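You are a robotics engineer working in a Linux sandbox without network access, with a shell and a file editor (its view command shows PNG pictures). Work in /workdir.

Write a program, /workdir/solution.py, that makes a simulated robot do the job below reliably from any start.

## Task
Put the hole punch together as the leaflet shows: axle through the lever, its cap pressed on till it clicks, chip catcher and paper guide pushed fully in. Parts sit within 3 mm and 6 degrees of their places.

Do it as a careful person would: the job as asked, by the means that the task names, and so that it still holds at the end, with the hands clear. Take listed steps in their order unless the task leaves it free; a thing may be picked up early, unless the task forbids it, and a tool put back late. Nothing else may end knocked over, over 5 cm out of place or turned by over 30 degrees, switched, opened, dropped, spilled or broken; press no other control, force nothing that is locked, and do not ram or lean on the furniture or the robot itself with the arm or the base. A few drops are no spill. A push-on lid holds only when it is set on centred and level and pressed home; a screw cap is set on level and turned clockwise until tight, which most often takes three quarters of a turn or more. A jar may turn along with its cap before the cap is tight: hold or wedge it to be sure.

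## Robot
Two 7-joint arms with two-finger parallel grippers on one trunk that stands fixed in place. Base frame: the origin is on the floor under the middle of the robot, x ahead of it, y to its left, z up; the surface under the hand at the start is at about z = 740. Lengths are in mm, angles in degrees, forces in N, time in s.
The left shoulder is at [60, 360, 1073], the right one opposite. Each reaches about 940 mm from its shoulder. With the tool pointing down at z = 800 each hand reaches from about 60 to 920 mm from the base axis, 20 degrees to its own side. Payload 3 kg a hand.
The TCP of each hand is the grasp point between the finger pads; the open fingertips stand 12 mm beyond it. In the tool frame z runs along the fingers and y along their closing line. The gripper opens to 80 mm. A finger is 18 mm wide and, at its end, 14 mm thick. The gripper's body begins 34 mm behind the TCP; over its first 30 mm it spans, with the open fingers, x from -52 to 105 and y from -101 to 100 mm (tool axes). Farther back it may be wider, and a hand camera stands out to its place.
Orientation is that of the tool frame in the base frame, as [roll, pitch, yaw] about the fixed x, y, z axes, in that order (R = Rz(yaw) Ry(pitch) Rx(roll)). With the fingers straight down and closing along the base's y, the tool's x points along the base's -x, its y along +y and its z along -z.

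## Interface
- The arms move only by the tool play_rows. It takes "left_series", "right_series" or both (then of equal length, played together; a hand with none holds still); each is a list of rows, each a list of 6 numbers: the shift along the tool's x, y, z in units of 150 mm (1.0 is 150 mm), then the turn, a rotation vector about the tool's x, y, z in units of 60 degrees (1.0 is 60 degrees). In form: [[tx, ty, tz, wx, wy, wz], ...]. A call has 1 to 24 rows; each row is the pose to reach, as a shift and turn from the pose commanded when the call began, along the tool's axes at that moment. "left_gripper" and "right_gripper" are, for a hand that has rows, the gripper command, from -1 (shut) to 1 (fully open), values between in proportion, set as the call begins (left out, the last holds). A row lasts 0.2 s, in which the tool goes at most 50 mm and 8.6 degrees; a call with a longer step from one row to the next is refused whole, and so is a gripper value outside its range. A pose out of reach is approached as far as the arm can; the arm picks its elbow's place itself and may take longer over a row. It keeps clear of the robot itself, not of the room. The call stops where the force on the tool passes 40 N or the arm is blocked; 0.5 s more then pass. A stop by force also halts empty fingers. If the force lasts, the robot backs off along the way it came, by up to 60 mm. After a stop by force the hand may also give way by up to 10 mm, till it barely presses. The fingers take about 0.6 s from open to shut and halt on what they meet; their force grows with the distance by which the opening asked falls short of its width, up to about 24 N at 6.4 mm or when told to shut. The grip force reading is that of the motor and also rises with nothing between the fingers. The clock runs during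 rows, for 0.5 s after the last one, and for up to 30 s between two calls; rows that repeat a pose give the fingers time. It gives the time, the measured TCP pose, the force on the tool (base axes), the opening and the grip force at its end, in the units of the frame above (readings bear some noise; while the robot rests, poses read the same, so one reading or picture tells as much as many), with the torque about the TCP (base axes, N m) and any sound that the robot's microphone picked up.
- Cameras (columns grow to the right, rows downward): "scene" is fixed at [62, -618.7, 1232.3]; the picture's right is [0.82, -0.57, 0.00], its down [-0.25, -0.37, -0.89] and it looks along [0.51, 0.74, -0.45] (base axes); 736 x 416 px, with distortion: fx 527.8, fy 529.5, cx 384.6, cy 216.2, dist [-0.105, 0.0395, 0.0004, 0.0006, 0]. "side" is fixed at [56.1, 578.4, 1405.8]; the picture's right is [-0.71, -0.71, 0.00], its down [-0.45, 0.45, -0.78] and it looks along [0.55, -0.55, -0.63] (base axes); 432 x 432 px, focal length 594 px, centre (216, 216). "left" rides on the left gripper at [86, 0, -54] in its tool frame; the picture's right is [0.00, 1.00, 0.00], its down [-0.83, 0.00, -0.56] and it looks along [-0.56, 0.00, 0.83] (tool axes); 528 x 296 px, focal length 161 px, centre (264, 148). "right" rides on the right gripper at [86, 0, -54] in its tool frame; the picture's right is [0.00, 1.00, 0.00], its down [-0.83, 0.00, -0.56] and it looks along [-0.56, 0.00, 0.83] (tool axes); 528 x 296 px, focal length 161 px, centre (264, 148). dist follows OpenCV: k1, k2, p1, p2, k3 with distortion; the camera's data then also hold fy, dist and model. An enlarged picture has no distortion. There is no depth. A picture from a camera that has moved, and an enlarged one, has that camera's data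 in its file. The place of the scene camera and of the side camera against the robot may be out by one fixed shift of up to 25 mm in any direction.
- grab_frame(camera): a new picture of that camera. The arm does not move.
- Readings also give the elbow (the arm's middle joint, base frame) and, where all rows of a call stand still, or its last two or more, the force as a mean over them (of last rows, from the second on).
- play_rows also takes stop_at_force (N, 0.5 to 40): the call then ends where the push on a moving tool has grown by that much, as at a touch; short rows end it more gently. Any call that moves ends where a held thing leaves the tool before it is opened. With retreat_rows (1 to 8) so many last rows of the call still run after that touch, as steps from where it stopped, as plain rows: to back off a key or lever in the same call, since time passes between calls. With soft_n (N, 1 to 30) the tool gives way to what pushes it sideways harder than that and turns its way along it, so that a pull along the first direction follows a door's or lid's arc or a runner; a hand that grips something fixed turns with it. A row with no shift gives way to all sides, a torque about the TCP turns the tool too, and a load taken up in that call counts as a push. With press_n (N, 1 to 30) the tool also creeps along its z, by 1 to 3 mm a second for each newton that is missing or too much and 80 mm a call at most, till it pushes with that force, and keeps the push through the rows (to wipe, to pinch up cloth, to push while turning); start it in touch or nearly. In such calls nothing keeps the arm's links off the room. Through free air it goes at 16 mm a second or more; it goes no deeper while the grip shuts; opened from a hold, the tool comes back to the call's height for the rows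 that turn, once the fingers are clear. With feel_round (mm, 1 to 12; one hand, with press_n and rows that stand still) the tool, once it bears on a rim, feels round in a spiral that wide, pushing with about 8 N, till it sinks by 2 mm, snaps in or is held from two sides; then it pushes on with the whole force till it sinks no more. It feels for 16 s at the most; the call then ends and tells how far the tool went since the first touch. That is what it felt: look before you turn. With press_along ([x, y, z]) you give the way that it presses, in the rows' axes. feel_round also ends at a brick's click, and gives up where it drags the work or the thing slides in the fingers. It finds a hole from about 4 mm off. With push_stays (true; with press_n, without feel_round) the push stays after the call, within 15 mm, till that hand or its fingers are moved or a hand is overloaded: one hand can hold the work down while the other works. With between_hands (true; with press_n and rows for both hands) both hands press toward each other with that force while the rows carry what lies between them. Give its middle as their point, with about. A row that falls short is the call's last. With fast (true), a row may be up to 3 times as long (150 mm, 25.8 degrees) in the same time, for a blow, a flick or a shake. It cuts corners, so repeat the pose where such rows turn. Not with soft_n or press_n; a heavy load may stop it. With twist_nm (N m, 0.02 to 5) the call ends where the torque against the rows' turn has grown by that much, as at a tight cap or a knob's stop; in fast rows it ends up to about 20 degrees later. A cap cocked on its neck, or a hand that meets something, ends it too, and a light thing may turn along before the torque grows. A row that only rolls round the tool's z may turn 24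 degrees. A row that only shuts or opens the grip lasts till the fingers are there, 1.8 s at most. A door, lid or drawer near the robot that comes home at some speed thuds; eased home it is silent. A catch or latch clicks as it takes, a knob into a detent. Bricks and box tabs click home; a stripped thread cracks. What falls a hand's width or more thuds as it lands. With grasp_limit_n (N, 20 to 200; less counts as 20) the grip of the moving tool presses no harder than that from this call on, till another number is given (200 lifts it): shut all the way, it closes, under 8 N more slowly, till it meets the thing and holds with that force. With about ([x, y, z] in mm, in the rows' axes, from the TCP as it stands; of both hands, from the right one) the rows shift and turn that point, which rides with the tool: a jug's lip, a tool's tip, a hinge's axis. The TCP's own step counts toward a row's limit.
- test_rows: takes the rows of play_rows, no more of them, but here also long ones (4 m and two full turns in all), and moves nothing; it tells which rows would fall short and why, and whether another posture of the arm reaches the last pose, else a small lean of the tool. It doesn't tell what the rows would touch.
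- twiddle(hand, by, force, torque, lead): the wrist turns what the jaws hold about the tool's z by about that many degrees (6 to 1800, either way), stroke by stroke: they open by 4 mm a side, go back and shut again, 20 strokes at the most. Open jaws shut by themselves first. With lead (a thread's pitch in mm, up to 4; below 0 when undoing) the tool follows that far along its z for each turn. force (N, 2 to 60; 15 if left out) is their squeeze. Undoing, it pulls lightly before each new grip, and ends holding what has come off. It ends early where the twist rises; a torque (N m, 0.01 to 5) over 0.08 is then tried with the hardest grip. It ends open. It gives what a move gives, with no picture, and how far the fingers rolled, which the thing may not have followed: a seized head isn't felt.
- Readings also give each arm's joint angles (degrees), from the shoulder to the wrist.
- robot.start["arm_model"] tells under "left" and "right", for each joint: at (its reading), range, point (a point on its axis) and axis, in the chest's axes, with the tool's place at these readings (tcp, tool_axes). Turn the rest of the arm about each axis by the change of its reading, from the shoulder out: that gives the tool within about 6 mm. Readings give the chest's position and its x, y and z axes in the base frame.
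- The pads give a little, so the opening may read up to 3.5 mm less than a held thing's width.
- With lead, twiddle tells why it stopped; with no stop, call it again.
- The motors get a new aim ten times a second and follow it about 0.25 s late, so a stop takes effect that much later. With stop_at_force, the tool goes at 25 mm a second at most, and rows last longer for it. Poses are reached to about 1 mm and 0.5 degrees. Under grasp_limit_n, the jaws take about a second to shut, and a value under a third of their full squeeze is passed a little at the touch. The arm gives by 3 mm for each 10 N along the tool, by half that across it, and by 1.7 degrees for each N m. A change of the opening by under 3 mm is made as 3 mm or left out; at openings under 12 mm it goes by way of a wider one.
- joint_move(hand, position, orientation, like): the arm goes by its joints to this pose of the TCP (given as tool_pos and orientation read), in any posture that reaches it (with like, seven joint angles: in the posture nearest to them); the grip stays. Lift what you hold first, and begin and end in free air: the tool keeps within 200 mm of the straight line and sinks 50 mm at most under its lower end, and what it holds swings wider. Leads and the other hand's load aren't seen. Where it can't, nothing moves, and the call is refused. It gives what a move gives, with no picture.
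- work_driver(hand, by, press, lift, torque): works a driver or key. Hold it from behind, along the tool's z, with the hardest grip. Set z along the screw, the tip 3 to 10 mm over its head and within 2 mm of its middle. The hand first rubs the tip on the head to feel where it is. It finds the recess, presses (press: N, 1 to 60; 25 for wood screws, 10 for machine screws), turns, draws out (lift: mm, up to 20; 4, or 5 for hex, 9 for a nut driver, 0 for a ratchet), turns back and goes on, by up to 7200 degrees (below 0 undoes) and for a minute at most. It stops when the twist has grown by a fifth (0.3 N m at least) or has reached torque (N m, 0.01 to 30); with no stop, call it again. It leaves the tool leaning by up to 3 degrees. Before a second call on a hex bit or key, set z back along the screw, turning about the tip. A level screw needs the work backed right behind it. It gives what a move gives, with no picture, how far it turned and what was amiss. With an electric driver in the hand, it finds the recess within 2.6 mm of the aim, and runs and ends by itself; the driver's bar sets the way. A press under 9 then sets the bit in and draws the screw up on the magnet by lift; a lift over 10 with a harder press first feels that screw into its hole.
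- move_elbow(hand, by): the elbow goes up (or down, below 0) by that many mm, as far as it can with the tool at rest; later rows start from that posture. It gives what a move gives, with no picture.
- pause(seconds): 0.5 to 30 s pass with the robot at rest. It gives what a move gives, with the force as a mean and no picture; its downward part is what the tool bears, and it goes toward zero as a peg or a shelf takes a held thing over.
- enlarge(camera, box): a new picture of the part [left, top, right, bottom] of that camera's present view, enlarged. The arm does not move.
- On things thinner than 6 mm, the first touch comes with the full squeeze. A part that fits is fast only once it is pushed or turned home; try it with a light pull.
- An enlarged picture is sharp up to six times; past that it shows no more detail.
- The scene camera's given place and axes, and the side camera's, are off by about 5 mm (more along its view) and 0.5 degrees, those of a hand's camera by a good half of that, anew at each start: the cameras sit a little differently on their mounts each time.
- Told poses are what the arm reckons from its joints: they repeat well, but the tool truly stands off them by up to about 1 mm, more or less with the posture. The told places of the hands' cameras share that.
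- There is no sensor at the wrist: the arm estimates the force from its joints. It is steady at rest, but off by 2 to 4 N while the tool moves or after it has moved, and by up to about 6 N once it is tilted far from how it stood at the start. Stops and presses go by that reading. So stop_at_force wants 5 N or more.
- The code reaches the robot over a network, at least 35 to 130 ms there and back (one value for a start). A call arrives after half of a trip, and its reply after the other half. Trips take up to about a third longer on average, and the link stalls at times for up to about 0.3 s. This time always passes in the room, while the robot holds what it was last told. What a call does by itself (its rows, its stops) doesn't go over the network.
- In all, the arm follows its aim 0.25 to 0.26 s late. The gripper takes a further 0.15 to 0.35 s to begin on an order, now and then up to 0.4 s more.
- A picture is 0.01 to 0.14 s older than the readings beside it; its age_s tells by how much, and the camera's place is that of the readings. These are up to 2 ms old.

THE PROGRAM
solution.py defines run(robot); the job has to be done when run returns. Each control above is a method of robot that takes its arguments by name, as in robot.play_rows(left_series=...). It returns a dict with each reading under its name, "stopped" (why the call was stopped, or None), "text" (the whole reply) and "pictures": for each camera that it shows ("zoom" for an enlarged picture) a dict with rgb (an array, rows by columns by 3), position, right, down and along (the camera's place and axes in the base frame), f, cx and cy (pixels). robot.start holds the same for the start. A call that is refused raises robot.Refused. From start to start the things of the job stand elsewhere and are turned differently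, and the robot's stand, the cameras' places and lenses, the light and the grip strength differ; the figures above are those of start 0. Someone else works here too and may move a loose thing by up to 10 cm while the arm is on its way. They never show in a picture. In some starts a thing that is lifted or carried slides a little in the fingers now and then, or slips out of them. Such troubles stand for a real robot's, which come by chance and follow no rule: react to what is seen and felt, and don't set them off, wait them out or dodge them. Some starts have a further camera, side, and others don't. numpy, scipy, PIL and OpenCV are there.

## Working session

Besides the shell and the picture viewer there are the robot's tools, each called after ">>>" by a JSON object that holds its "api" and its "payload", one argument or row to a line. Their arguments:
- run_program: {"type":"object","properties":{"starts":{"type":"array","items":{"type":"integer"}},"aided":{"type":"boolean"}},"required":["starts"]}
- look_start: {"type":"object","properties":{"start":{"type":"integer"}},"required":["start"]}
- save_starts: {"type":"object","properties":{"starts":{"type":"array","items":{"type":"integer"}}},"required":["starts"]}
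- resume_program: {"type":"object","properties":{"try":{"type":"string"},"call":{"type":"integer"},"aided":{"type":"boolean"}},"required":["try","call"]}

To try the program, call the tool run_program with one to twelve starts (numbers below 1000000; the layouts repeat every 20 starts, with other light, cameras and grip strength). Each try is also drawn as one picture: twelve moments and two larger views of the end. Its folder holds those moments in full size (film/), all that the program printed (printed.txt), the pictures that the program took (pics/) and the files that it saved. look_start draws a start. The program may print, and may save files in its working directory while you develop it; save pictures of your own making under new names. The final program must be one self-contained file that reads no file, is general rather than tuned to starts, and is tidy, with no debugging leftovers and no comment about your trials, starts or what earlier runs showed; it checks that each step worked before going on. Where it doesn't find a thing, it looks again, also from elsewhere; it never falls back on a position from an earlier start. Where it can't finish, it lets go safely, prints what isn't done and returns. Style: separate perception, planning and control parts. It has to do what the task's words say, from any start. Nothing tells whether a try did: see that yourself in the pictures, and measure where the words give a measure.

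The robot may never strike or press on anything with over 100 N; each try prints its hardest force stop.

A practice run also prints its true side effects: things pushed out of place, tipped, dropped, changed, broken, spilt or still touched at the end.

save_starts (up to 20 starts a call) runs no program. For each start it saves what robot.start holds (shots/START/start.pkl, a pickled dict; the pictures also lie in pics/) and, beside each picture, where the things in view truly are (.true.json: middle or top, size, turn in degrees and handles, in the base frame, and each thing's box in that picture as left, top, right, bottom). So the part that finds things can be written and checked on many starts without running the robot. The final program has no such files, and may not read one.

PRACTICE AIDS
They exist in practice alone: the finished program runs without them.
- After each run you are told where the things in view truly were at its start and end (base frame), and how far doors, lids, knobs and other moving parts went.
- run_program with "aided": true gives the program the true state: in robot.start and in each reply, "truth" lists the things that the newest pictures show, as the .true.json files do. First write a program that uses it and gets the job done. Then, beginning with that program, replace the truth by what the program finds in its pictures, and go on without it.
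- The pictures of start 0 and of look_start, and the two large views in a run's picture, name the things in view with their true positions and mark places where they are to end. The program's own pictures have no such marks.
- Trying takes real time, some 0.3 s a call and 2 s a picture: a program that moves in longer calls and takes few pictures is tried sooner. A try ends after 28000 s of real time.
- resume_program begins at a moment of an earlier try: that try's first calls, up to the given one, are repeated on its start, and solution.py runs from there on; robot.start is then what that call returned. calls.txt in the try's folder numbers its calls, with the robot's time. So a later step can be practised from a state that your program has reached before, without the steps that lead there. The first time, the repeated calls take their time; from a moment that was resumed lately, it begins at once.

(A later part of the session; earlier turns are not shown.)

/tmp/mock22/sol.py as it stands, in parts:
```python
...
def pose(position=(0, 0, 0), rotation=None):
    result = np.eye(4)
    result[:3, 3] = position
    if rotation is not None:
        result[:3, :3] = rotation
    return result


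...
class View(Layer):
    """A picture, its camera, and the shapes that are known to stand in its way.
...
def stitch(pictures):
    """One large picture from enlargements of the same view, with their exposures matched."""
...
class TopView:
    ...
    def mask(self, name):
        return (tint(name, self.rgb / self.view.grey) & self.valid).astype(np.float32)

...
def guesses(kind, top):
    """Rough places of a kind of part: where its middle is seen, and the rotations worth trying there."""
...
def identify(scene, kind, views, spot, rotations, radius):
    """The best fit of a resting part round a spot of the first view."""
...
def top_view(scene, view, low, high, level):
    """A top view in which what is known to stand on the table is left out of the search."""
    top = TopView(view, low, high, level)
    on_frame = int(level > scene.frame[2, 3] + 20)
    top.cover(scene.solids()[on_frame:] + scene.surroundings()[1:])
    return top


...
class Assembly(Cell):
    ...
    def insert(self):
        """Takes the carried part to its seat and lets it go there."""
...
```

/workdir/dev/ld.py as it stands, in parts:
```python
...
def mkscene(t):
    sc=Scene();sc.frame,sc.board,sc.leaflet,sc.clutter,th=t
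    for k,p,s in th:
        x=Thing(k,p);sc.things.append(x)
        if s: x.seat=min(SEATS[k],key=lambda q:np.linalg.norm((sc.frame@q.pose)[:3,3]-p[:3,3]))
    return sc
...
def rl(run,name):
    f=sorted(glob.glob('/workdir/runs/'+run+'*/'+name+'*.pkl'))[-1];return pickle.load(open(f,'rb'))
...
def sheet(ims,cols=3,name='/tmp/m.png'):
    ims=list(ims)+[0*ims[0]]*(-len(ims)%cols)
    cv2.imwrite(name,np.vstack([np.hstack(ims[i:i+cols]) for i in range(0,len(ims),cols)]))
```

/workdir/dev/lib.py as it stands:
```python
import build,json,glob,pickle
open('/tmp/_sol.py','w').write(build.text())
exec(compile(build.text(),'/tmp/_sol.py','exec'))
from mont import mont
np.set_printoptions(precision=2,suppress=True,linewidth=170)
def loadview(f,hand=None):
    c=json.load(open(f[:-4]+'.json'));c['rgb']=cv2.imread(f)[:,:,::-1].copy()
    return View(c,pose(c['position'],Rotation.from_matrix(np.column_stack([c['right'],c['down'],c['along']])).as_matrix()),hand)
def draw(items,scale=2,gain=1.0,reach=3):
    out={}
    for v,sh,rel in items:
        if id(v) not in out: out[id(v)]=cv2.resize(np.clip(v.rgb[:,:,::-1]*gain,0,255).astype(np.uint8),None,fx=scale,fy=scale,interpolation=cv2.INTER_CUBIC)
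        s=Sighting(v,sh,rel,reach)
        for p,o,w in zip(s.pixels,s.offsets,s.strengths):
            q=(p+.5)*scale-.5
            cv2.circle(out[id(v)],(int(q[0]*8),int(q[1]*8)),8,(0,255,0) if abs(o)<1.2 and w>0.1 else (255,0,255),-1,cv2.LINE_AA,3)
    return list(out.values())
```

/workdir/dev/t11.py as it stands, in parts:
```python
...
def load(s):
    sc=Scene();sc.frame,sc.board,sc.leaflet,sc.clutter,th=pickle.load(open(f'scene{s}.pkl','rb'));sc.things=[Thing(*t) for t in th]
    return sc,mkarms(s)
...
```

>>> {"api": "run_program", "payload": {
  "starts": [2,11,17,1]
}}

```text
start 2: the program ran to its end; ended at 677 s after 317 calls; force stops 3, the hardest at 56 N; side effects: none; picture: runs/014_start2/film.png
truly, at the start (base frame, mm): return spring middle [670.0, 130.0, 758.0], turned -89.0 degrees; punch pin middle [463.0, 33.0, 750.0], turned -117.0 degrees; return spring middle [590.0, 133.0, 758.0], turned 90.0 degrees; punch pin middle [435.0, -23.0, 746.0], turned -50.0 degrees; punch lever middle [660.0, 236.0, 771.0], turned -180.0 degrees; lever axle middle [704.0, -142.0, 766.0], turned -180.0 degrees; chip catcher middle [464.0, -140.0, 760.0], turned -100.0 degrees; paper guide middle [504.0, 306.0, 762.0], turned -28.0 degrees; axle cap middle [579.0, -219.0, 761.0], turned 146.0 degrees; punch frame middle [630.0, 35.0, 795.0], turned -90.0 degrees; punch kit board middle [600.0, 35.0, 754.0], turned -90.0 degrees; hole punch leaflet middle [887.0, -3.0, 873.0], turned -95.0 degrees; teal t-shirt middle [562.0, 477.0, 784.0], its own corners (two of the hem, then the upper outer ends) [[570.0, 383.0, 743.0], [544.0, 487.0, 742.0], [691.0, 396.0, 752.0], [503.0, 408.0, 741.0]], the middle of its top edge [594.0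, 587.0, 744.0], 12% lying open
truly, at the end (base frame, mm): return spring middle [645.0, -5.0, 803.0], turned 2.0 degrees; punch pin middle [645.0, 75.0, 799.0], turned -145.0 degrees; return spring middle [645.0, 75.0, 803.0], turned -39.0 degrees; punch pin middle [644.0, -5.0, 799.0], turned 2.0 degrees; punch lever middle [660.0, 236.0, 771.0], turned -180.0 degrees; lever axle middle [704.0, -142.0, 766.0], turned -180.0 degrees; chip catcher middle [464.0, -140.0, 760.0], turned -100.0 degrees; paper guide middle [504.0, 306.0, 762.0], turned -28.0 degrees; axle cap middle [579.0, -219.0, 761.0], turned 146.0 degrees; punch frame middle [630.0, 35.0, 795.0], turned -90.0 degrees; punch kit board middle [600.0, 35.0, 754.0], turned -90.0 degrees; hole punch leaflet middle [887.0, -3.0, 873.0], turned -95.0 degrees
Setback: a move was stopped: stopped in row 4 (right hand): the held thing left the tool; the commanded pose is now the measured one.
Setback: a move was stopped: stopped in row 5 (left hand): the force on the tool passed its limit at 56 N (the readings are from after the stop) (hand on the other arm); the commanded pose is now the measured one.
Setback: a move was stopped: stopped in row 4 (right hand): the force on the tool passed its limit at 44 N (the readings are from after the stop) (hand on the other arm); the commanded pose is now the measured one.
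Setback: a move was stopped: stopped in row 3 (right hand): the force on the tool passed its limit at 41 N (the readings are from after the stop) (hand on the other arm); the commanded pose is now the measured one.
Not done: lever, axle, cap, catcher, guide

start 11: the program ran to its end; ended at 605 s after 272 calls; force stops 2, the hardest at 50 N; side effects: none; picture: runs/014_start11/film.png
truly, at the start (base frame, mm): return spring middle [500.0, 24.0, 758.0], turned 141.0 degrees; punch pin middle [458.0, 120.0, 746.0], turned -5.0 degrees; return spring middle [510.0, -23.0, 758.0], turned 44.0 degrees; punch pin middle [571.0, -115.0, 754.0], turned 78.0 degrees; punch lever middle [680.0, 188.0, 760.0], turned -9.0 degrees; lever axle middle [704.0, -191.0, 766.0], turned -180.0 degrees; chip catcher middle [639.0, -257.0, 761.0], turned 84.0 degrees; paper guide middle [511.0, 182.0, 762.0], turned -169.0 degrees; axle cap middle [579.0, -269.0, 761.0], turned 146.0 degrees; teal t-shirt middle [562.0, 427.0, 784.0], its own corners (two of the hem, then the upper outer ends) [[570.0, 333.0, 743.0], [544.0, 437.0, 742.0], [691.0, 347.0, 752.0], [503.0, 358.0, 741.0]], the middle of its top edge [594.0, 537.0, 744.0], 12% lying open; punch frame middle [630.0, -15.0, 795.0], turned -90.0 degrees; punch kit board middle [600.0, -15.0, 754.0], turned -90.0 degrees
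truly, at the end (base frame, mm): return spring middle [646.0, 26.0, 803.0], turned -56.0 degrees; punch pin middle [400.0, -82.0, 746.0], turned 2.0 degrees; return spring middle [646.0, -54.0, 803.0], turned -115.0 degrees; punch pin middle [645.0, -55.0, 799.0], turned 136.0 degrees; punch lever middle [680.0, 188.0, 760.0], turned -9.0 degrees; lever axle middle [704.0, -191.0, 766.0], turned -180.0 degrees; chip catcher middle [639.0, -257.0, 761.0], turned 84.0 degrees; paper guide middle [511.0, 182.0, 762.0], turned -169.0 degrees; axle cap middle [579.0, -269.0, 761.0], turned 146.0 degrees; punch frame middle [630.0, -15.0, 795.0], turned -90.0 degrees; punch kit board middle [600.0, -15.0, 754.0], turned -90.0 degrees; teal t-shirt middle [562.0, 427.0, 784.0], its own corners (two of the hem, then the upper outer ends) [[570.0, 333.0, 743.0], [544.0, 437.0, 742.0], [691.0, 347.0, 752.0], [503.0, 358.0, 741.0]], the middle of its top edge [594.0, 537.0, 744.0], 12% lying open; hole punch leaflet middle [871.0, -121.0, 873.0], turned -89.0 degrees
Setback: the spring is no longer there.
Setback: a move was refused: it found no way there; nothing moved.
Setback: a move was stopped: stopped in row 10 (right hand): the force on the tool passed its limit at 49 N (the readings are from after the stop) (hand on the other arm); the commanded pose is now the measured one.
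Setback: a move was stopped: stopped in row 4 (right hand): the force on the tool passed its limit at 50 N (the readings are from after the stop) (hand on the other arm); the commanded pose is now the measured one.
Not done: pin, lever, axle, cap, catcher, guide

start 17: the program ran to its end; ended at 426 s after 222 calls; force stops 3, the hardest at 57 N; side effects: none; picture: runs/014_start17/film.png
truly, at the start (base frame, mm): return spring middle [527.0, 93.0, 758.0], turned 101.0 degrees; punch pin middle [480.0, 104.0, 754.0], turned 40.0 degrees; return spring middle [500.0, 63.0, 758.0], turned -90.0 degrees; punch pin middle [515.0, -207.0, 754.0], turned 53.0 degrees; punch lever middle [665.0, 208.0, 771.0], turned 29.0 degrees; lever axle middle [704.0, -141.0, 766.0], turned -180.0 degrees; chip catcher middle [540.0, -88.0, 761.0], turned -165.0 degrees; paper guide middle [470.0, 235.0, 762.0], turned -43.0 degrees; axle cap middle [579.0, -219.0, 761.0], turned 146.0 degrees; punch frame middle [630.0, 35.0, 795.0], turned -90.0 degrees; punch kit board middle [600.0, 35.0, 754.0], turned -90.0 degrees; teal t-shirt middle [562.0, 477.0, 784.0], its own corners (two of the hem, then the upper outer ends) [[570.0, 383.0, 743.0], [544.0, 487.0, 742.0], [691.0, 397.0, 752.0], [503.0, 408.0, 741.0]], the middle of its top edge [594.0, 587.0, 744.0], 12% lying open
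truly, at the end (base frame, mm): return spring middle [645.0, 75.0, 803.0], turned -62.0 degrees; punch pin middle [644.0, -4.0, 799.0], turned 86.0 degrees; return spring middle [644.0, -5.0, 803.0], turned 146.0 degrees; punch pin middle [645.0, 76.0, 799.0], turned 65.0 degrees; punch lever middle [665.0, 208.0, 771.0], turned 29.0 degrees; lever axle middle [704.0, -141.0, 766.0], turned -180.0 degrees; chip catcher middle [540.0, -88.0, 761.0], turned -165.0 degrees; paper guide middle [470.0, 235.0, 762.0], turned -43.0 degrees; axle cap middle [579.0, -219.0, 761.0], turned 146.0 degrees; punch frame middle [630.0, 35.0, 795.0], turned -90.0 degrees; punch kit board middle [600.0, 35.0, 754.0], turned -90.0 degrees; hole punch leaflet middle [910.0, 97.0, 873.0], turned -88.0 degrees
Setback: a move was stopped: stopped in row 10 (left hand): the force on the tool passed its limit at 57 N (the readings are from after the stop) (hand on the other arm); the commanded pose is now the measured one.
Setback: a move was stopped: stopped in row 4 (left hand): the force on the tool passed its limit at 50 N (the readings are from after the stop) (hand on the other arm); the commanded pose is now the measured one.
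Setback: a move was stopped: stopped in row 4 (right hand): the force on the tool passed its limit at 40 N (the readings are from after the stop) (hand on the other arm); the commanded pose is now the measured one.
Setback: a move was stopped: stopped in row 3 (left hand): the arm was blocked (hand on the other arm); the commanded pose is now the measured one.
Not done: lever, axle, cap, catcher, guide

start 1: the program ran to its end; ended at 1430 s after 555 calls; force stops 0; side effects: none; picture: runs/014_start1/film.png
truly, at the start (base frame, mm): return spring middle [583.0, 86.0, 758.0], turned 28.0 degrees; punch pin middle [737.0, 137.0, 754.0], turned -91.0 degrees; return spring middle [539.0, 73.0, 758.0], turned 50.0 degrees; punch pin middle [701.0, -182.0, 754.0], turned 180.0 degrees; punch lever middle [710.0, 237.0, 771.0], turned -180.0 degrees; lever axle middle [754.0, -141.0, 766.0], turned -180.0 degrees; chip catcher middle [612.0, -163.0, 761.0], turned -7.0 degrees; paper guide middle [540.0, 327.0, 762.0], turned -152.0 degrees; axle cap middle [629.0, -219.0, 761.0], turned 146.0 degrees; punch kit board middle [650.0, 35.0, 754.0], turned -90.0 degrees; punch frame middle [680.0, 35.0, 795.0], turned -90.0 degrees; teal t-shirt middle [612.0, 477.0, 784.0], its own corners (two of the hem, then the upper outer ends) [[620.0, 383.0, 743.0], [594.0, 487.0, 742.0], [741.0, 397.0, 752.0], [553.0, 408.0, 741.0]], the middle of its top edge [644.0, 587.0, 744.0], 12% lying open
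truly, at the end (base frame, mm): return spring middle [658.0, 52.0, 777.0], turned -180.0 degrees; punch pin middle [737.0, 137.0, 754.0], turned -91.0 degrees; return spring middle [694.0, 75.0, 803.0], turned 68.0 degrees; punch pin middle [701.0, -182.0, 754.0], turned 180.0 degrees; punch lever middle [710.0, 237.0, 771.0], turned -180.0 degrees; lever axle middle [754.0, -141.0, 766.0], turned -180.0 degrees; chip catcher middle [612.0, -163.0, 761.0], turned -7.0 degrees; paper guide middle [540.0, 327.0, 762.0], turned -152.0 degrees; axle cap middle [629.0, -219.0, 761.0], turned 146.0 degrees; teal t-shirt middle [612.0, 477.0, 784.0], its own corners (two of the hem, then the upper outer ends) [[620.0, 383.0, 743.0], [594.0, 487.0, 742.0], [741.0, 397.0, 752.0], [553.0, 408.0, 741.0]], the middle of its top edge [644.0, 587.0, 744.0], 12% lying open
truly, parts that move: clipboard clip turns from 0 (shut) to 30 (open) degrees: -0 at the start, -0 to -0 on the way, -0 at the end
Setback: a move was stopped: stopped in row 3 (right hand): the held thing left the tool; the commanded pose is now the measured one.
Setback: no spring is to be found.
Setback: no spring is to be found.
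Setback: no spring is to be found.
Not done: spring, pin, pin, lever, axle, cap, catcher, guide
```

```bash
cd /workdir; cut -c1-215 runs/014_start2/trace.txt | grep -v "share frame" | tail -n +4 | head -90
```

```text
[40|126]   face left [620 107 844] lean17@139 yaw-40
[43|134]   face left [623 133 846] lean28@180 yaw-180
[44|137] inspect spring True [590.31 132.81 756.6 ] axis [0. 0. 1.] share 0.50
[44|155] plan spring left 0.6 [590 133 765] lean11@108 yaw-72 -> [644  74 810] lean11@-18 yaw162 g[17.75  0.    0.  ] short 0
[48|169]   share spring 0.33 [590.   133.68 746.85  82.32 -59.81  82.32]
[53|175]   shut left 12.8 31.2
[58|200]   face right [721 -56 977] lean28@119 yaw120
[60|211]   face right [529 -22 975] lean28@40 yaw40
[61|213]   share spring 0.25 in hand [-3.81 -0.01 15.09  0.2   0.   -0.98]
[61|213] measure dframe [ 0.27  0.75  0.48  0.07  0.04 -0.11] dload [-0.12 -0.01 -2.27  0.03 -0.18  0.01] part [13.96 39.87 66.08 -0.   -0.    1.  ]
[67|225]   reach left [-0.08 -0.03  0.62 -0.13 -0.37 -0.01] F [ 1.9 -0.5  1.9]
[69|227]   share spring 0.27 in hand [-4.21 -0.01 15.36  0.2   0.   -0.98]
[69|227] measure dframe [-0.36  0.08 -0.16  0.02 -0.04 -0.05] dload [-0.31  0.    0.29  0.01 -0.3   0.  ] part [14.99 40.07 51.78  0.01 -0.    1.  ]
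[77|248]   face left [617  52 913] lean17@40 yaw-140
[80|256]   face left [595  93 905] lean28@-20 yaw-20
[81|257]   share spring 0.41 [644.22  74.56 793.73  -0.06 -89.94  -0.25]
[81|257] examine spring short 0.9 share 0.41 [ 0.95 -0.02  0.2   0.   -0.02  0.01]
[83|265]   face left [632 143 844] lean17@-20 yaw160
[86|274]   face left [639 140 846] lean28@-21 yaw-20
[87|276] inspect spring True [669.36 129.95 756.6 ] axis [0. 0. 1.] share 0.46
[87|282] plan spring left 0.8 [669 130 767] lean11@-90 yaw90 -> [644  -5 812] lean11@-0 yaw180 g[19.75  0.    0.  ] short 0
[91|293]   share spring 0.33 [669.84 132.02 746.85 -69.28 -69.28 -69.28]
[95|297]   reach left [-0.8   0.04 -0.46  0.1   0.25  0.49] F [1.  0.5 2.9]
[96|299]   shut left 13.6 31.1
[101|323]   face right [ 529 -103  973] lean28@40 yaw40
[103|331]   face right [ 719 -136  974] lean28@120 yaw120
[104|334]   share spring 0.27 in hand [ 0.41  0.02 18.53  0.21 -0.   -0.98]
[104|334] measure dframe [ 2.04  0.46  1.04  0.06  0.05 -0.04] dload [ 3.77  0.01 -1.26 -0.04 -0.88  0.  ] part [ 15.41 -40.16  65.78   0.01  -0.     1.  ]
[110|344]   reach left [-0.68  0.37  0.03 -0.19 -0.07 -0.04] F [1.4 0.2 1. ]
[112|346]   share spring 0.24 in hand [-1.32  0.06 18.42  0.22 -0.   -0.97]
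[112|346] measure dframe [-1.58  0.04 -0.15 -0.03 -0.07 -0.01] dload [-1.5   0.02 -0.11 -0.05 -0.74  0.  ] part [ 14.25 -40.54  52.28   0.02   0.     1.  ]
[115|351]   reach left [-0.32 -0.73  0.63 -0.31  0.12 -0.05] F [ 1.  -0.5  1.1]
[121|367]   face right [618  19 913] lean17@-39 yaw140
[123|372]   face right [604 -40 905] lean28@39 yaw40
[124|374]   share spring 0.45 [644.91  -5.38 793.37  -0.33 -90.04  -0.4 ]
[124|374] examine spring short -0.0 share 0.45 [-0.05 -0.04  0.15  0.   -0.02 -0.03]
[127|383]   face left [451  33 857] lean2@0 yaw-180
[130|392]   face left [445  26 857] lean13@19 yaw20
[131|394] inspect pin True [462.56  32.92 749.5 ] axis [-0.89  0.46 -0.06] share 0.51
[131|395] plan pin right 2.7 [442  44 756] lean26@-27 yaw-27 -> [639  79 821] lean67@-36 yaw144 g[47.1  0.   8. ] short 0
[135|405]   share pin 0.48 [487.84  19.82 751.01  -4.77   1.17 152.3 ]
[140|411]   shut right 14.8 30.4
[142|414]   call right {} stopped: stopped in row 4 (right hand): the held thing left the tool; the comma [] [456.9  44.4 828.5] F [-4.5 -0.3 -1.2] Fo [1.1 0.9 2. ] w 0.0
[142|414] SETBACK a move was stopped: stopped in row 4 (right hand): the held thing left the tool; the commanded pose is now the measured one
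[161|468] survey [630.4   34.57 747.85   0.     0.    -0.25] lever[660 236 769] 0.54 catcher[ 465 -139  760] 0.35 guide[505 306 761] 0.48 axle[ 706 -142  766] 0.34 pin[437 -22 748] 0.46 cap[ 579 -220  762] 0.47
[164|491]   face left [618  51 913] lean17@40 yaw-140
[167|496]   face left [596  92 905] lean28@-20 yaw-20
[168|498]   share spring 0.41 [644.17  74.44 793.47  -0.08 -89.88  -0.33]
[168|498] examine spring short 1.0 share 0.41 [ 0.99 -0.03  0.16  0.   -0.02 -0.02]
[171|506]   face right [616  18 912] lean17@-40 yaw140
[173|512]   face right [603 -39 906] lean28@41 yaw40
[174|513]   share spring 0.46 [644.31  -5.5  793.21  -0.21 -89.93  -0.31]
[174|513] examine spring short 1.0 share 0.46 [ 1.03 -0.07  0.07  0.   -0.01 -0.05]
[175|516]   face right [447 -25 854] lean1@160 yaw-20
[178|525]   face right [482 -22 846] lean28@179 yaw-180
[179|526] inspect pin True [435.05 -23.56 745.74] axis [-0.5  -0.86  0.13] share 0.56
[179|528] plan pin left 2.2 [424 -42 757] lean49@60 yaw-120 -> [637  -3 821] lean34@-18 yaw-18 g[47.1  0.   8. ] short 0
[185|542]   share pin 0.57 [ 446.6    -2.95  742.54   -8.03   -4.61 -120.04]
[189|546]   reach left [ 0.44 -0.83 -0.65 -0.13 -0.09  0.03] F [-0.3 -0.8  0.4]
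[190|548]   shut left 14.6 30.9
[195|566]   face right [ 722  -71 1024] lean13@139 yaw140
[197|572]   face right [ 618 -154  992] lean28@80 yaw80
[198|574]   share pin 0.40 in hand [19.5  -0.06 43.62 -0.56  0.   -0.83]
[198|574] measure dframe [0.72 0.62 0.55 0.09 0.07 0.01] dload [ 0.15  0.07 -0.52  0.08  0.36 -0.2 ] part [ 13.74 -39.4   81.68   0.01   0.     1.  ]
[204|582]   reach left [-0.17  0.82 -0.63  0.17  0.41 -0.02] F [ 0.6 -1.1 -0.5]
[206|585]   share pin 0.38 in hand [19.65  0.05 43.6  -0.56  0.   -0.83]
[206|585] measure dframe [ 0.03 -0.01  0.21  0.07 -0.01  0.07] dload [ 0.44 -0.01 -0.15 -0.11 -0.38  0.09] part [ 14.52 -38.97  69.53   0.     0.     1.  ]
[210|590]   share pin 0.43 in hand [20.55  0.07 43.32 -0.57 -0.   -0.82]
[210|590] measure dframe [-0.1  -0.11 -0.08 -0.05  0.    0.  ] dload [ 0.13 -0.03  0.09 -0.03  1.02  0.07] part [ 14.38 -39.87  49.     0.02  -0.01   1.  ]
[213|594]   reach left [ 0.22  0.29  0.53  0.3  -0.04 -0.23] F [ 1.1 -2.7  0.3]
[218|609]   face right [651  -3 933] lean2@-173 yaw20
[222|621]   call right {} stopped: None ['right hand out of reach, approached as far as the arm can: row 2 (row 2: joint 1 at its end (1 is at the shoulder); short by 17.0 mm and 5.0 degrees)'] [651.1 -27.1 942.4] F
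[222|621]    angles [ 164.   -77.9  -92.5   74.1  -69.5  101.7 -129.1] [-10.3 -23.3   2.  136.8  -7.6  79.1 -31.5] gap 336.3904267869154
[222|621]   face right [651 -27 942] lean13@-159 yaw-172
[223|622]   share pin 0.54 [644.82  -5.62 774.03  -0.07 -90.19  -0.46]
[223|622] examine pin short -0.2 share 0.54 [-0.19  0.    0.17 -0.   -0.26 -0.27]
[243|682] survey [629.97  34.3  747.85   0.     0.    -0.22] lever[660 236 769] 0.54 catcher[ 464 -140  760] 0.35 guide[504 306 761] 0.49 axle[ 705 -143  766] 0.34 cap[ 578 -220  762] 0.45
[246|712]   face left [716  68 918] lean17@-20 yaw160
[247|713] search_at [740.34  58.8  747.85] []
[251|727]   face right [716  -1 919] lean17@19 yaw-160
[252|728] search_at [740.04   8.8  747.85] []
[255|740]   face left [631  35 940] lean17@161 yaw-20
[256|741] search_at [605.25  44.6  768.85] []
[257|743]   face left [630  15 939] lean17@160 yaw-20
[258|744] search_at [605.13  24.6  768.85] []
[259|746]   face left [676 121 917] lean17@160 yaw-20
[260|747] search_at [650.75 129.33 747.85] []
[262|753]   face right [675 -52 917] lean17@-161 yaw20
[263|754] search_at [649.63 -60.66 747.85] []
[265|761]   face left [513  26 917] lean17@160 yaw-20
```

```bash
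cd /workdir; for s in 17 11; do echo == $s; grep -v "share\|reach left" runs/014_start$s/trace.txt | cut -c1-215 | grep -B7 -A3 -m2 "SETBACK a move was"; done
```

```text
== 17
[192|508]   face left [762 172 991] lean28@-140 yaw-140
[195|520]   face left [571 -54 992] lean28@60 yaw60
[196|522] measure dframe [-1.68  0.11 -0.35  0.07  0.04  0.14] dload [ 1.25  0.03 -0.89 -0.17 -0.51 -0.29] part [16.4  41.2  81.58  0.01  0.    1.  ]
[204|532] measure dframe [-0.04  0.01 -0.02  0.01  0.06 -0.06] dload [-0.11 -0.01  0.14  0.1   0.82  0.21] part [15.76 39.85 68.94 -0.02  0.01  1.  ]
[212|542] measure dframe [ 0.01  0.14  0.02 -0.   -0.02  0.01] dload [-0.01 -0.02  0.06 -0.04 -1.61 -0.16] part [14.51 40.49 49.31  0.02 -0.02  1.  ]
[219|557]   call right {} stopped: stopped in row 10 (left hand): the force on the tool passed its limit  ['right hand out of reach, approached as far as the arm can: row 10 (row 10: the arm would meet the other arm
[219|557]    angles [105.1  63.1 -78.  102.5   0.8  58.7 -76. ] [ 48.1  28.7   0.5  90.1 -28.2  74.1 120.5] gap -27.133475886504414
[219|557] SETBACK a move was stopped: stopped in row 10 (left hand): the force on the tool passed its limit at 57 N (the readings are from after the stop) (hand on the other arm); the commanded pose is now the measu
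[220|560]   call right {} stopped: stopped in row 4 (left hand): the force on the tool passed its limit a ['right hand out of reach, approached as far as the arm can: row 4 (row 4: the arm would meet the other arm; 
[220|560]    angles [105.6  60.9 -80.3 104.6   4.2  64.4 -71. ] [ 53.   29.5  -3.2  88.1 -25.7  76.7 120.6] gap -37.678681349361
[220|560] SETBACK a move was stopped: stopped in row 4 (left hand): the force on the tool passed its limit at 50 N (the readings are from after the stop) (hand on the other arm); the commanded pose is now the measur
[221|563]   call right {} stopped: stopped in row 4 (right hand): the force on the tool passed its limit  ['right hand out of reach, approached as far as the arm can: row 3 (row 3: the arm would meet the other arm; 
[221|563]    angles [106.1  58.9 -82.1 106.1   6.4  69.1 -66.3] [ 56.3  30.5  -5.   85.9 -24.6  79.  121.2] gap -50.225465361861424
[221|563] SETBACK a move was stopped: stopped in row 4 (right hand): the force on the tool passed its limit at 40 N (the readings are from after the stop) (hand on the other arm); the commanded pose is now the measu
== 11
[69|250]   face left [531  -2 844] lean17@139 yaw-40
[72|259]   face left [525   2 847] lean28@140 yaw140
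[73|269] plan spring right 0.6 [500  24 765] lean11@-108 yaw72 -> [645 -54 810] lean11@18 yaw-162 g[17.75  0.    0.  ] short 0
[83|293]   shut right 12.7 44.5
[88|318]   face left [721  76 975] lean28@-120 yaw-120
[90|325]   call left {} stopped: None ['left hand out of reach, approached as far as the arm can: row 13 (row 13: the arm would meet the other arm; short by 9.0 mm and 4.0 degrees)'] [595.4  54.2 974.2] F [-1.1  3.1
[90|325]    angles [ -8.2  14.8  37.2 124.6  11.4  26.  -50.1] [  31.3   34.8   -3.6  110.6    0.    23.7 -170. ] gap 21.807028506550182
[91|328] SETBACK a move was refused: it found no way there; nothing moved
[116|403] survey [630.04 -14.21 747.88   0.     0.    -0.07] lever[679 189 760] 0.53 catcher[ 638 -256  761] 0.46 guide[510 182 762] 0.49 axle[ 705 -190  766] 0.33 pin[457 121 745] 0.53 pin[ 570 -113  753] 0.45 cap[
[118|423]   face left [565 -34 844] lean17@141 yaw-40
[121|432]   face left [552 -37 847] lean28@121 yaw120
--
[243|746]   face right [ 738  -90 1024] lean13@159 yaw160
[246|756]   face right [569  74 992] lean28@-60 yaw-60
[247|758] measure dframe [-0.09  0.22  0.1  -0.01 -0.01 -0.09] dload [ 0.55 -0.05 -1.6   0.09 -0.48 -0.01] part [ 13.83 -41.63  82.88   0.01   0.     1.  ]
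[255|767] measure dframe [-0.09  0.03 -0.13  0.03  0.04 -0.06] dload [-0.1   0.05  0.07 -0.19  0.16 -0.27] part [ 15.28 -40.34  69.41  -0.01   0.01   1.  ]
[263|777] measure dframe [ 0.06 -0.17  0.02  0.02  0.    0.02] dload [-0.19  0.06  0.1  -0.14  0.09 -0.1 ] part [ 15.   -39.39  48.67   0.    -0.     1.  ]
[270|795]   call left {} stopped: stopped in row 10 (right hand): the force on the tool passed its limit ['left hand out of reach, approached as far as the arm can: row 10 (row 10: the arm would meet the other arm; 
[270|795]    angles [-73.4 -65.2  99.4 105.7   4.9  57.6 -80.2] [ 52.4  31.1  -3.4  86.4 -25.9  74.9 120.6] gap -26.72980923053308
[270|795] SETBACK a move was stopped: stopped in row 10 (right hand): the force on the tool passed its limit at 49 N (the readings are from after the stop) (hand on the other arm); the commanded pose is now the meas
[271|798]   call left {} stopped: stopped in row 4 (right hand): the force on the tool passed its limit  ['left hand out of reach, approached as far as the arm can: row 4 (row 4: the arm would meet the other arm; sh
[271|798]    angles [-73.3 -63.2  97.  107.2   8.5  64.4 -74.6] [ 57.3  32.4  -7.3  83.9 -23.7  78.  121.1] gap -42.33437376396907
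[271|798] SETBACK a move was stopped: stopped in row 4 (right hand): the force on the tool passed its limit at 50 N (the readings are from after the stop) (hand on the other arm); the commanded pose is now the measu
```

```bash
cd /workdir; cut -c1-200 runs/014_start2/trace.txt | grep -v "share \|face\|reach left" | tail -n 22 | head -14; echo; cut -c1-200 runs/014_start1/trace.txt | grep -v "share frame\|face\|reach left" | head -32; echo; cut -c1-200 runs/014_start11/trace.txt | grep -v "share frame\|face\|reach left" | sed -n '3,10p;24,48p'; ls runs/014_start1/pics | sed -n '60,100p' | grep png | tr '\n' ' '
```

```text
[247|713] search_at [740.34  58.8  747.85] []
[252|728] search_at [740.04   8.8  747.85] []
[256|741] search_at [605.25  44.6  768.85] []
[258|744] search_at [605.13  24.6  768.85] []
[260|747] search_at [650.75 129.33 747.85] []
[263|754] search_at [649.63 -60.66 747.85] []
[266|763] search_at [490.05  34.93 747.85] [(array([374.9 ,  17.67, 746.18]), np.float64(0.3), 31)]
[272|777] plan pin right 2.1 [356  17 755] lean15@3 yaw3 -> [639  78 819] lean68@-36 yaw144 g[45.1  0.   7. ] short 0
[281|795]   shut right 14.8 31.0
[290|824] measure dframe [-0.11  0.78  0.2   0.04 -0.06  0.04] dload [ 0.77 -0.02 -2.21 -0.34 -0.47 -0.8 ] part [13.56 39.06 82.47  0.01  0.02  1.  ]
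[298|834] measure dframe [ 0.12  0.02  0.   -0.02  0.02 -0.08] dload [-0.23 -0.04  0.39 -0.01  0.05 -0.14] part [15.65 39.79 68.65 -0.    0.    1.  ]
[306|846] measure dframe [-0.39 -0.15  0.01  0.04  0.04 -0.05] dload [-0.16 -0.03  0.08  0.14 -0.01  0.26] part [15.73 39.74 48.23 -0.01 -0.01  1.  ]
[313|860]   call right {} stopped: None ['right hand out of reach, approached as far as the arm can: row 8 (row 8: the arm would meet the other arm; short by 18.0 mm and 4.0 degrees)'] [ 608.9    4.6 
[313|860]    angles [ 97.   48.  -62.9 100.2 -24.6  58.6 -65.4] [   0.7   52.8   47.    64.5  -36.1   89.5 -177. ] gap -29.74719034017336

[8|8] mount left [-0.58 -0.16  5.74  0.06  0.07  0.07]
[16|16] mount right [ 0.1   3.38  2.52  0.   -0.04 -0.02]
[38|100] survey [680.02  37.35 748.16   0.     0.     0.15] lever[710 234 770] 0.52 catcher[ 613 -162  761] 0.48 guide[539 324 763] 0.46 axle[ 758 -139  766] 0.31 pin[ 702 -181  756] 0.47 pin[737 135 
[44|133] inspect spring True [582.25  85.52 756.91] axis [0. 0. 1.] share 0.39
[44|152] plan spring right 0.6 [582  86 765] lean11@180 yaw-0 -> [695  -3 811] lean11@18 yaw-162 g[17.75  0.    0.  ] short 0
[49|169]   share spring 0.39 [586.37  86.01 747.16 127.28   0.   127.28]
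[54|175]   shut right 12.9 29.9
[57|190]   call right {} stopped: stopped in row 3 (right hand): the held thing left the tool; the comma [] [667.1  19.7 874. ] F [-1.  -0.6 -0.2] Fo [ 2.5 -1.  -1. ] w 0.0
[57|190] SETBACK a move was stopped: stopped in row 3 (right hand): the held thing left the tool; the commanded pose is now the measured one
[77|256] survey [679.67  36.58 748.16   0.     0.     0.08] lever[710 234 769] 0.55 catcher[ 612 -162  761] 0.48 guide[538 324 761] 0.38 axle[ 754 -139  766] 0.34 pin[ 701 -181  756] 0.45 pin[737 136 
[83|288] inspect spring True [538.43  72.47 756.91] axis [0. 0. 1.] share 0.51
[83|296] plan spring left 0.6 [538  72 765] lean11@-36 yaw-36 -> [695  77 811] lean11@-18 yaw-18 g[17.75  0.    0.  ] short 0
[87|309]   share spring 0.24 [539.66  71.53 747.16 -28.19 -86.76 -28.19]
[92|316]   shut left 13.7 29.7
[99|343]   share spring 0.24 in hand [ 4.12  0.02 16.79 -0.2  -0.   -0.98]
[99|344] measure dframe [ 0.35 -2.16  0.37 -0.19 -0.12  0.09] dload [ 0.86  0.   -1.05 -0.04  0.01  0.01] part [14.24 41.95 66.    0.   -0.01  1.  ]
[106|354]   share spring 0.27 in hand [ 3.76  0.03 16.86 -0.19 -0.   -0.98]
[106|354] measure dframe [-0.12 -0.15  0.16  0.06  0.05 -0.18] dload [-0.25  0.01  0.04 -0.03 -0.37  0.01] part [15.46 39.71 52.71 -0.01  0.    1.  ]
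[118|380]   share spring 0.48 [692.93  74.38 793.5   -0.05 -90.01  -0.08]
[118|380] examine spring short 1.0 share 0.48 [ 0.97  0.02  0.35 -0.   -0.11  0.04]
[125|398] inspect spring False [ 850.9  -346.06  747.01] axis [ 0.87  0.5  -0.  ] share 0.17
[143|447] survey [679.87  36.48 748.16   0.     0.     0.15] lever[710 234 769] 0.56 catcher[ 613 -162  761] 0.48 guide[538 324 762] 0.36 axle[ 756 -140  766] 0.35 pin[ 702 -182  756] 0.49 pin[737 135
[147|473] search_at [788.18  59.27 748.16] []
[152|487] search_at [788.11   9.27 748.16] []
[156|498] search_at [653.16  44.47 769.16] []
[158|502] search_at [653.13  24.47 769.16] [(array([688.89,   1.12, 801.03]), np.float64(0.34), 13)]
[164|518] inspect spring False [695.73  -2.79 799.61] axis [-0.26  0.97  0.  ] share 0.17
[167|526] search_at [698.28 129.4  748.16] []
[170|534] search_at [698.01 -60.6  748.16] []
[173|542] search_at [540.28  37.09 748.16] []
[177|554] search_at [ 540.51 -142.91  748.16] [(array([ 459.54, -302.26,  749.54]), np.float64(0.45), 3)]
[183|575] inspect spring False [ 459.21 -290.34  748.91] axis [0. 0. 1.] share 0.01

[38|94] survey [629.97 -14.39 747.88   0.     0.     0.01] lever[680 188 760] 0.52 catcher[ 638 -256  761] 0.47 guide[510 182 762] 0.50 axle[ 704 -190  766] 0.35 pin[457 121 746] 0.54 pin[ 570 -114  7
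[45|134] inspect spring True [509.04 -22.95 756.63] axis [0. 0. 1.] share 0.54
[45|154] plan spring right 0.9 [509 -23 765] lean11@-126 yaw54 -> [645 -54 810] lean11@18 yaw-162 g[17.75  0.    0.  ] short 0
[48|165]   share spring 0.06 [508.24 -28.15 746.88 -94.83 -48.32 -94.83]
[48|165] SETBACK the spring is no longer there
[67|226] survey [629.97 -14.1  747.88   0.     0.    -0.01] lever[679 189 760] 0.52 catcher[ 638 -256  761] 0.47 guide[510 182 762] 0.50 axle[ 704 -189  766] 0.36 pin[457 121 746] 0.53 pin[ 570 -113  
[73|260] inspect spring True [500.24  24.04 756.63] axis [0. 0. 1.] share 0.49
[73|269] plan spring right 0.6 [500  24 765] lean11@-108 yaw72 -> [645 -54 810] lean11@18 yaw-162 g[17.75  0.    0.  ] short 0
[148|503] measure dframe [-0.08 -0.29  0.04 -0.02  0.02 -0.02] dload [ 0.14  0.01 -0.2  -0.02 -4.29 -0.  ] part [ 14.32 -40.99  53.48   0.08   0.02   1.  ]
[160|526]   share spring 0.35 [643.89 -53.39 792.7   -0.15 -90.03  -0.2 ]
[160|526] examine spring short 0.0 share 0.35 [ 0.05  0.1  -0.09  0.    0.01 -0.04]
[166|542] inspect spring True [422.82  -3.07 748.63] axis [0. 0. 1.] share 0.38
[166|548] plan spring left 0.6 [423  -3 757] lean11@-36 yaw-36 -> [644  27 810] lean11@-18 yaw-18 g[17.75  0.    0.  ] short 0
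[170|561]   share spring 0.37 [423.69  -3.46 738.88 -28.19 -86.76 -28.19]
[175|567]   shut left 13.5 44.0
[182|589]   share spring 0.30 in hand [ 3.96  0.02 16.28 -0.13 -0.   -0.99]
[182|589] measure dframe [ 1.5  -1.44  0.75 -0.06 -0.03  0.22] dload [ 1.95  0.01 -1.54 -0.03 -3.53  0.01] part [12.58 41.91 66.17 -0.06  0.01  1.  ]
[190|600]   share spring 0.26 in hand [ 4.91  0.04 16.44 -0.13 -0.   -0.99]
[190|600] measure dframe [ 0.03 -0.   -0.07 -0.01 -0.06 -0.05] dload [ 1.    0.01  0.15 -0.03 -0.17  0.01] part [13.31 40.06 51.72 -0.    0.    1.  ]
[202|625]   share spring 0.45 [644.58  24.99 792.63  -0.02 -89.93   0.06]
[202|625] examine spring short -0.1 share 0.45 [-0.15  0.26 -0.08  0.    0.03  0.07]
[208|643] inspect pin True [457.52 120.09 745.75] axis [-0.11 -0.99  0.13] share 0.54
[208|652] plan pin left 7.0 [455  99 762] lean4@84 yaw-96 -> [ 400 -105  762] lean3@90 yaw-90 g[47.1  0.  13. ] STAGING
[211|665]   share pin 0.51 [460.87 142.81 742.53  -6.48  -5.81 -96.09]
[216|671]   shut left 14.3 43.8
[227|703] inspect pin True [ 571.   -113.81  753.66] axis [ 0.96 -0.22  0.14] share 0.45
[227|705] plan pin left 4.5 [ 584 -117  766] lean14@167 yaw167 -> [636 -61 813] lean68@36 yaw-144 g[39.1  0.  10. ] short 0
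[233|723]   share pin 0.55 [ 546.   -109.27  750.27   -0.92   -8.08  -13.  ]
[238|728]   shut left 14.6 44.2
[247|758]   share pin 0.49 in hand [-32.2   -0.08  21.89   0.93   0.    -0.37]
[247|758] measure dframe [-0.09  0.22  0.1  -0.01 -0.01 -0.09] dload [ 0.55 -0.05 -1.6   0.09 -0.48 -0.01] part [ 13.83 -41.63  82.88   0.01   0.     1.  ]
[255|767]   share pin 0.48 in hand [-32.24   0.19  22.05   0.93  -0.01  -0.38]
[255|767] measure dframe [-0.09  0.03 -0.13  0.03  0.04 -0.06] dload [-0.1   0.05  0.07 -0.19  0.16 -0.27] part [ 15.28 -40.34  69.41  -0.01   0.01   1.  ]
078_zoom.png 079_zoom.png 080_zoom.png 081_zoom.png 082_zoom.png 083_zoom.png 084_zoom.png 085_zoom.png 086_zoom.png 087_zoom.png 088_zoom.png 089_zoom.png 093_zoom.png 097_zoom.png 102_zoom.png 112_zoom.png 114_zoom.png 117_zoom.png 123_zoom.png 124_zoom.png 135_zoom.png 
```

```bash
cd /workdir; ls runs/014_start1/pics/*.png | sed -n '45,75p' | xargs -n1 basename | tr '\n' ' '; grep -n "enlarge\|grab" runs/014_start1/calls.txt | sed -n '48,75p' | cut -d' ' -f1 | tr '\n' ' '; ls runs/014_start2/pics/*.png | sed -n '36,60p' | xargs -n1 basename | tr '\n' ' '
```

```text
112_zoom.png 114_zoom.png 117_zoom.png 123_zoom.png 124_zoom.png 135_zoom.png 138_zoom.png 143_zoom.png 146_zoom.png 152_left.png 153_right.png 154_zoom.png 155_zoom.png 156_zoom.png 157_zoom.png 158_zoom.png 159_zoom.png 160_zoom.png 161_zoom.png 162_zoom.png 163_zoom.png 164_zoom.png 165_zoom.png 170_zoom.png 176_zoom.png 181_zoom.png 183_zoom.png 186_zoom.png 190_zoom.png 193_zoom.png 197_zoom.png 122:122 125:125 130:130 131:131 132:132 133:133 134:134 135:135 136:136 137:137 138:138 139:139 140:140 141:141 142:142 143:143 147:147 152:152 156:156 158:158 161:161 164:164 167:167 170:170 173:173 177:177 180:180 183:183 105_zoom.png 110_zoom.png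 120_zoom.png 122_zoom.png 125_zoom.png 132_zoom.png 133_zoom.png 145_zoom.png 147_zoom.png 152_zoom.png 156_zoom.png 161_zoom.png 175_left.png 176_right.png 177_zoom.png 178_zoom.png 179_zoom.png 180_zoom.png 181_zoom.png 182_zoom.png 183_zoom.png 184_zoom.png 185_zoom.png 186_zoom.png 187_zoom.png 
```

```bash
cd /workdir; python3 - <<'E'
import cv2,numpy as np
fs=['014_start1/pics/%s.png'%n for n in '170_zoom 176_zoom 181_zoom 183_zoom'.split()]+['014_start2/pics/%s.png'%n for n in '175_left 176_right'.split()]
im=[cv2.imread('runs/'+f)[::-1,::-1] for f in fs]
cv2.imwrite('/tmp/m.png',np.vstack([np.hstack(im[:3]),np.hstack(im[3:])]))
E
```

```text
(no output)
```

View /tmp/m.png

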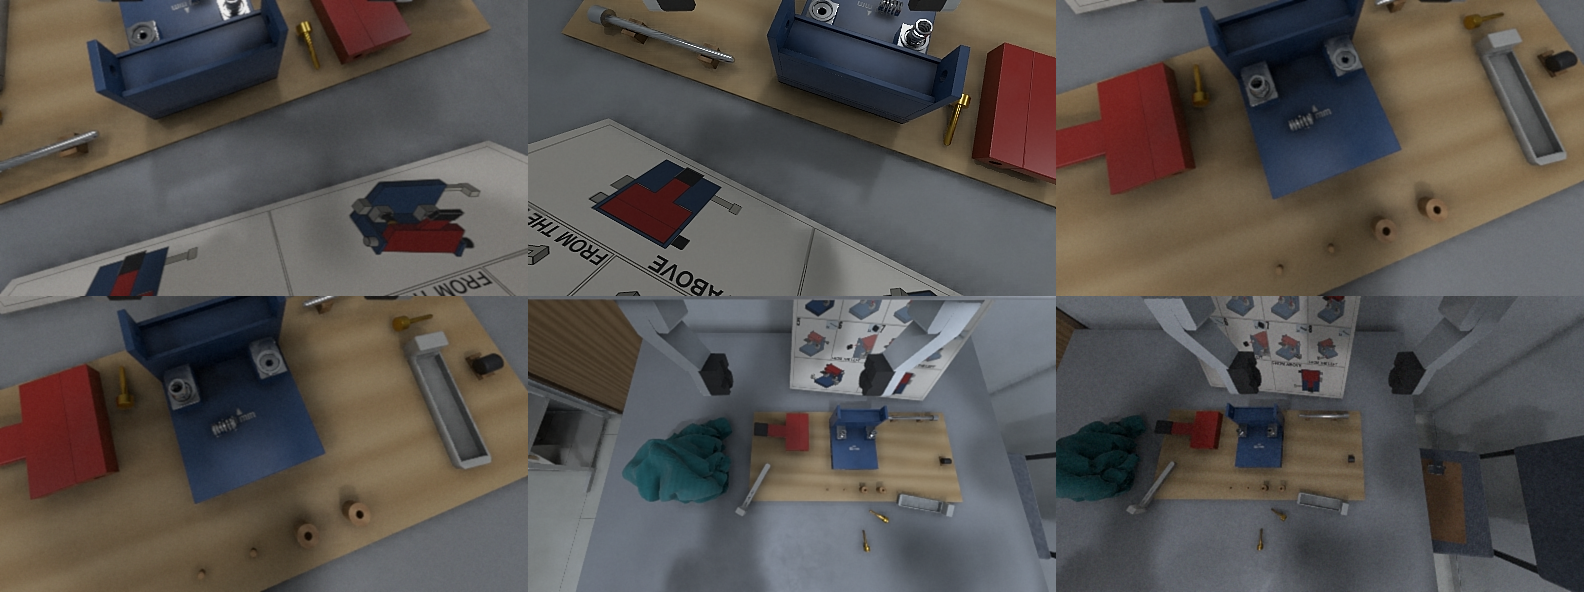

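```bash
cd /workdir/dev; cat >> ld.py <<'E'
def pic(run,n):
    f=glob.glob('/workdir/runs/%s*/pics/%03d_*.png'%(run,n))[0];c=json.load(open(f[:-4]+'.json'));c['rgb']=cv2.imread(f)[:,:,::-1].copy();return c
def told(c): return pose(c['position'],Rotation.from_matrix(np.column_stack([c['right'],c['down'],c['along']])).as_matrix())
E
cat > /tmp/t.py <<'E'
import sys;sys.path.insert(0,'/workdir/dev')
from ld import *
sc=mkscene(rl('014_start2','p179')[0]);sc.things=[t for t in sc.things if t.kind!='pin']
ims=[]
for n in (177,183):
    P=[pic('014_start2',n+i) for i in range(6)];v=View(stitch(P),told(P[0]),station=n);eye=v.camera[:3,3];m=sc.board[:3,3]
    top=top_view(sc,v,(m[0]-390,eye[1]-330),(m[0]+200,eye[1]+330),m[2]+6)
    print(v.grey)
    for spot,rots in guesses('pin',top):
        t=identify(sc,'pin',[v],spot,rots,14);print(spot,t.middle,t.share,t.evidence)
    c=(np.array([375,18])-top.points[0,0,:2]).astype(int);sl=slice(c[1]-70,c[1]+50),slice(c[0]-50,c[0]+100)
    ims+=[cv2.resize(x,None,fx=3,fy=3) for x in (np.clip(top.rgb[sl][...,::-1]*1.6,0,255),np.dstack([top.mask('gold')[sl]*255]*3))]
    q=(top.rgb/v.grey)[c[1]-2:c[1]+3,c[0]-15:c[0]+15:5];print(q.mean(0))
v=View(pic('014_start1',181),told(pic('014_start1',181)));sc=mkscene(rl('014_start1','v164')['scene']);spot=np.array([653,44,769.]);top=top_view(sc,v,spot-150,spot+150,775)
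print(v.grey,[s for s,_ in guesses('spring',top)])
sl=slice(80,200),slice(80,230);ims+=[cv2.resize(x,None,fx=3,fy=3) for x in (np.clip(top.rgb[sl][...,::-1]*1.6,0,255),np.dstack([top.mask('grey')[sl]*255]*3))]
sheet([i.astype(np.uint8) for i in ims],2)
E
python3 /tmp/t.py
```

```text
[85.33 90.83 98.44]
[425.04 -36.9  753.85] [431.43 -26.79 745.75] 0.47005036570400377 89.55106621901949
[359.04  17.1  753.85] [361.88  13.59 745.48] 0.15678908569895672 -12.28775683071365
[[0.74 0.53 0.12]
 [1.12 0.86 0.31]
 [1.1  0.84 0.3 ]
 [0.95 0.73 0.28]
 [0.93 0.74 0.34]
 [0.92 0.75 0.4 ]]
[83.01 86.15 91.72]
[430.04 -36.7  753.85] [436.23 -23.74 747.38] 0.4592429081019639 73.84611021295305
[363.04  14.3  753.85] [364.12  17.29 745.35] 0.1692247302633558 -8.572065596237644
[[1.55 1.2  0.41]
 [0.76 0.58 0.31]
 [1.02 0.85 0.51]
 [1.02 0.86 0.55]
 [0.97 0.84 0.57]
 [0.93 0.79 0.54]]
[103.06 105.17 108.01] [array([659.,  42., 775.]), array([703.,  64., 775.]), array([692., -22., 775.]), array([691.,  86., 775.])]
```

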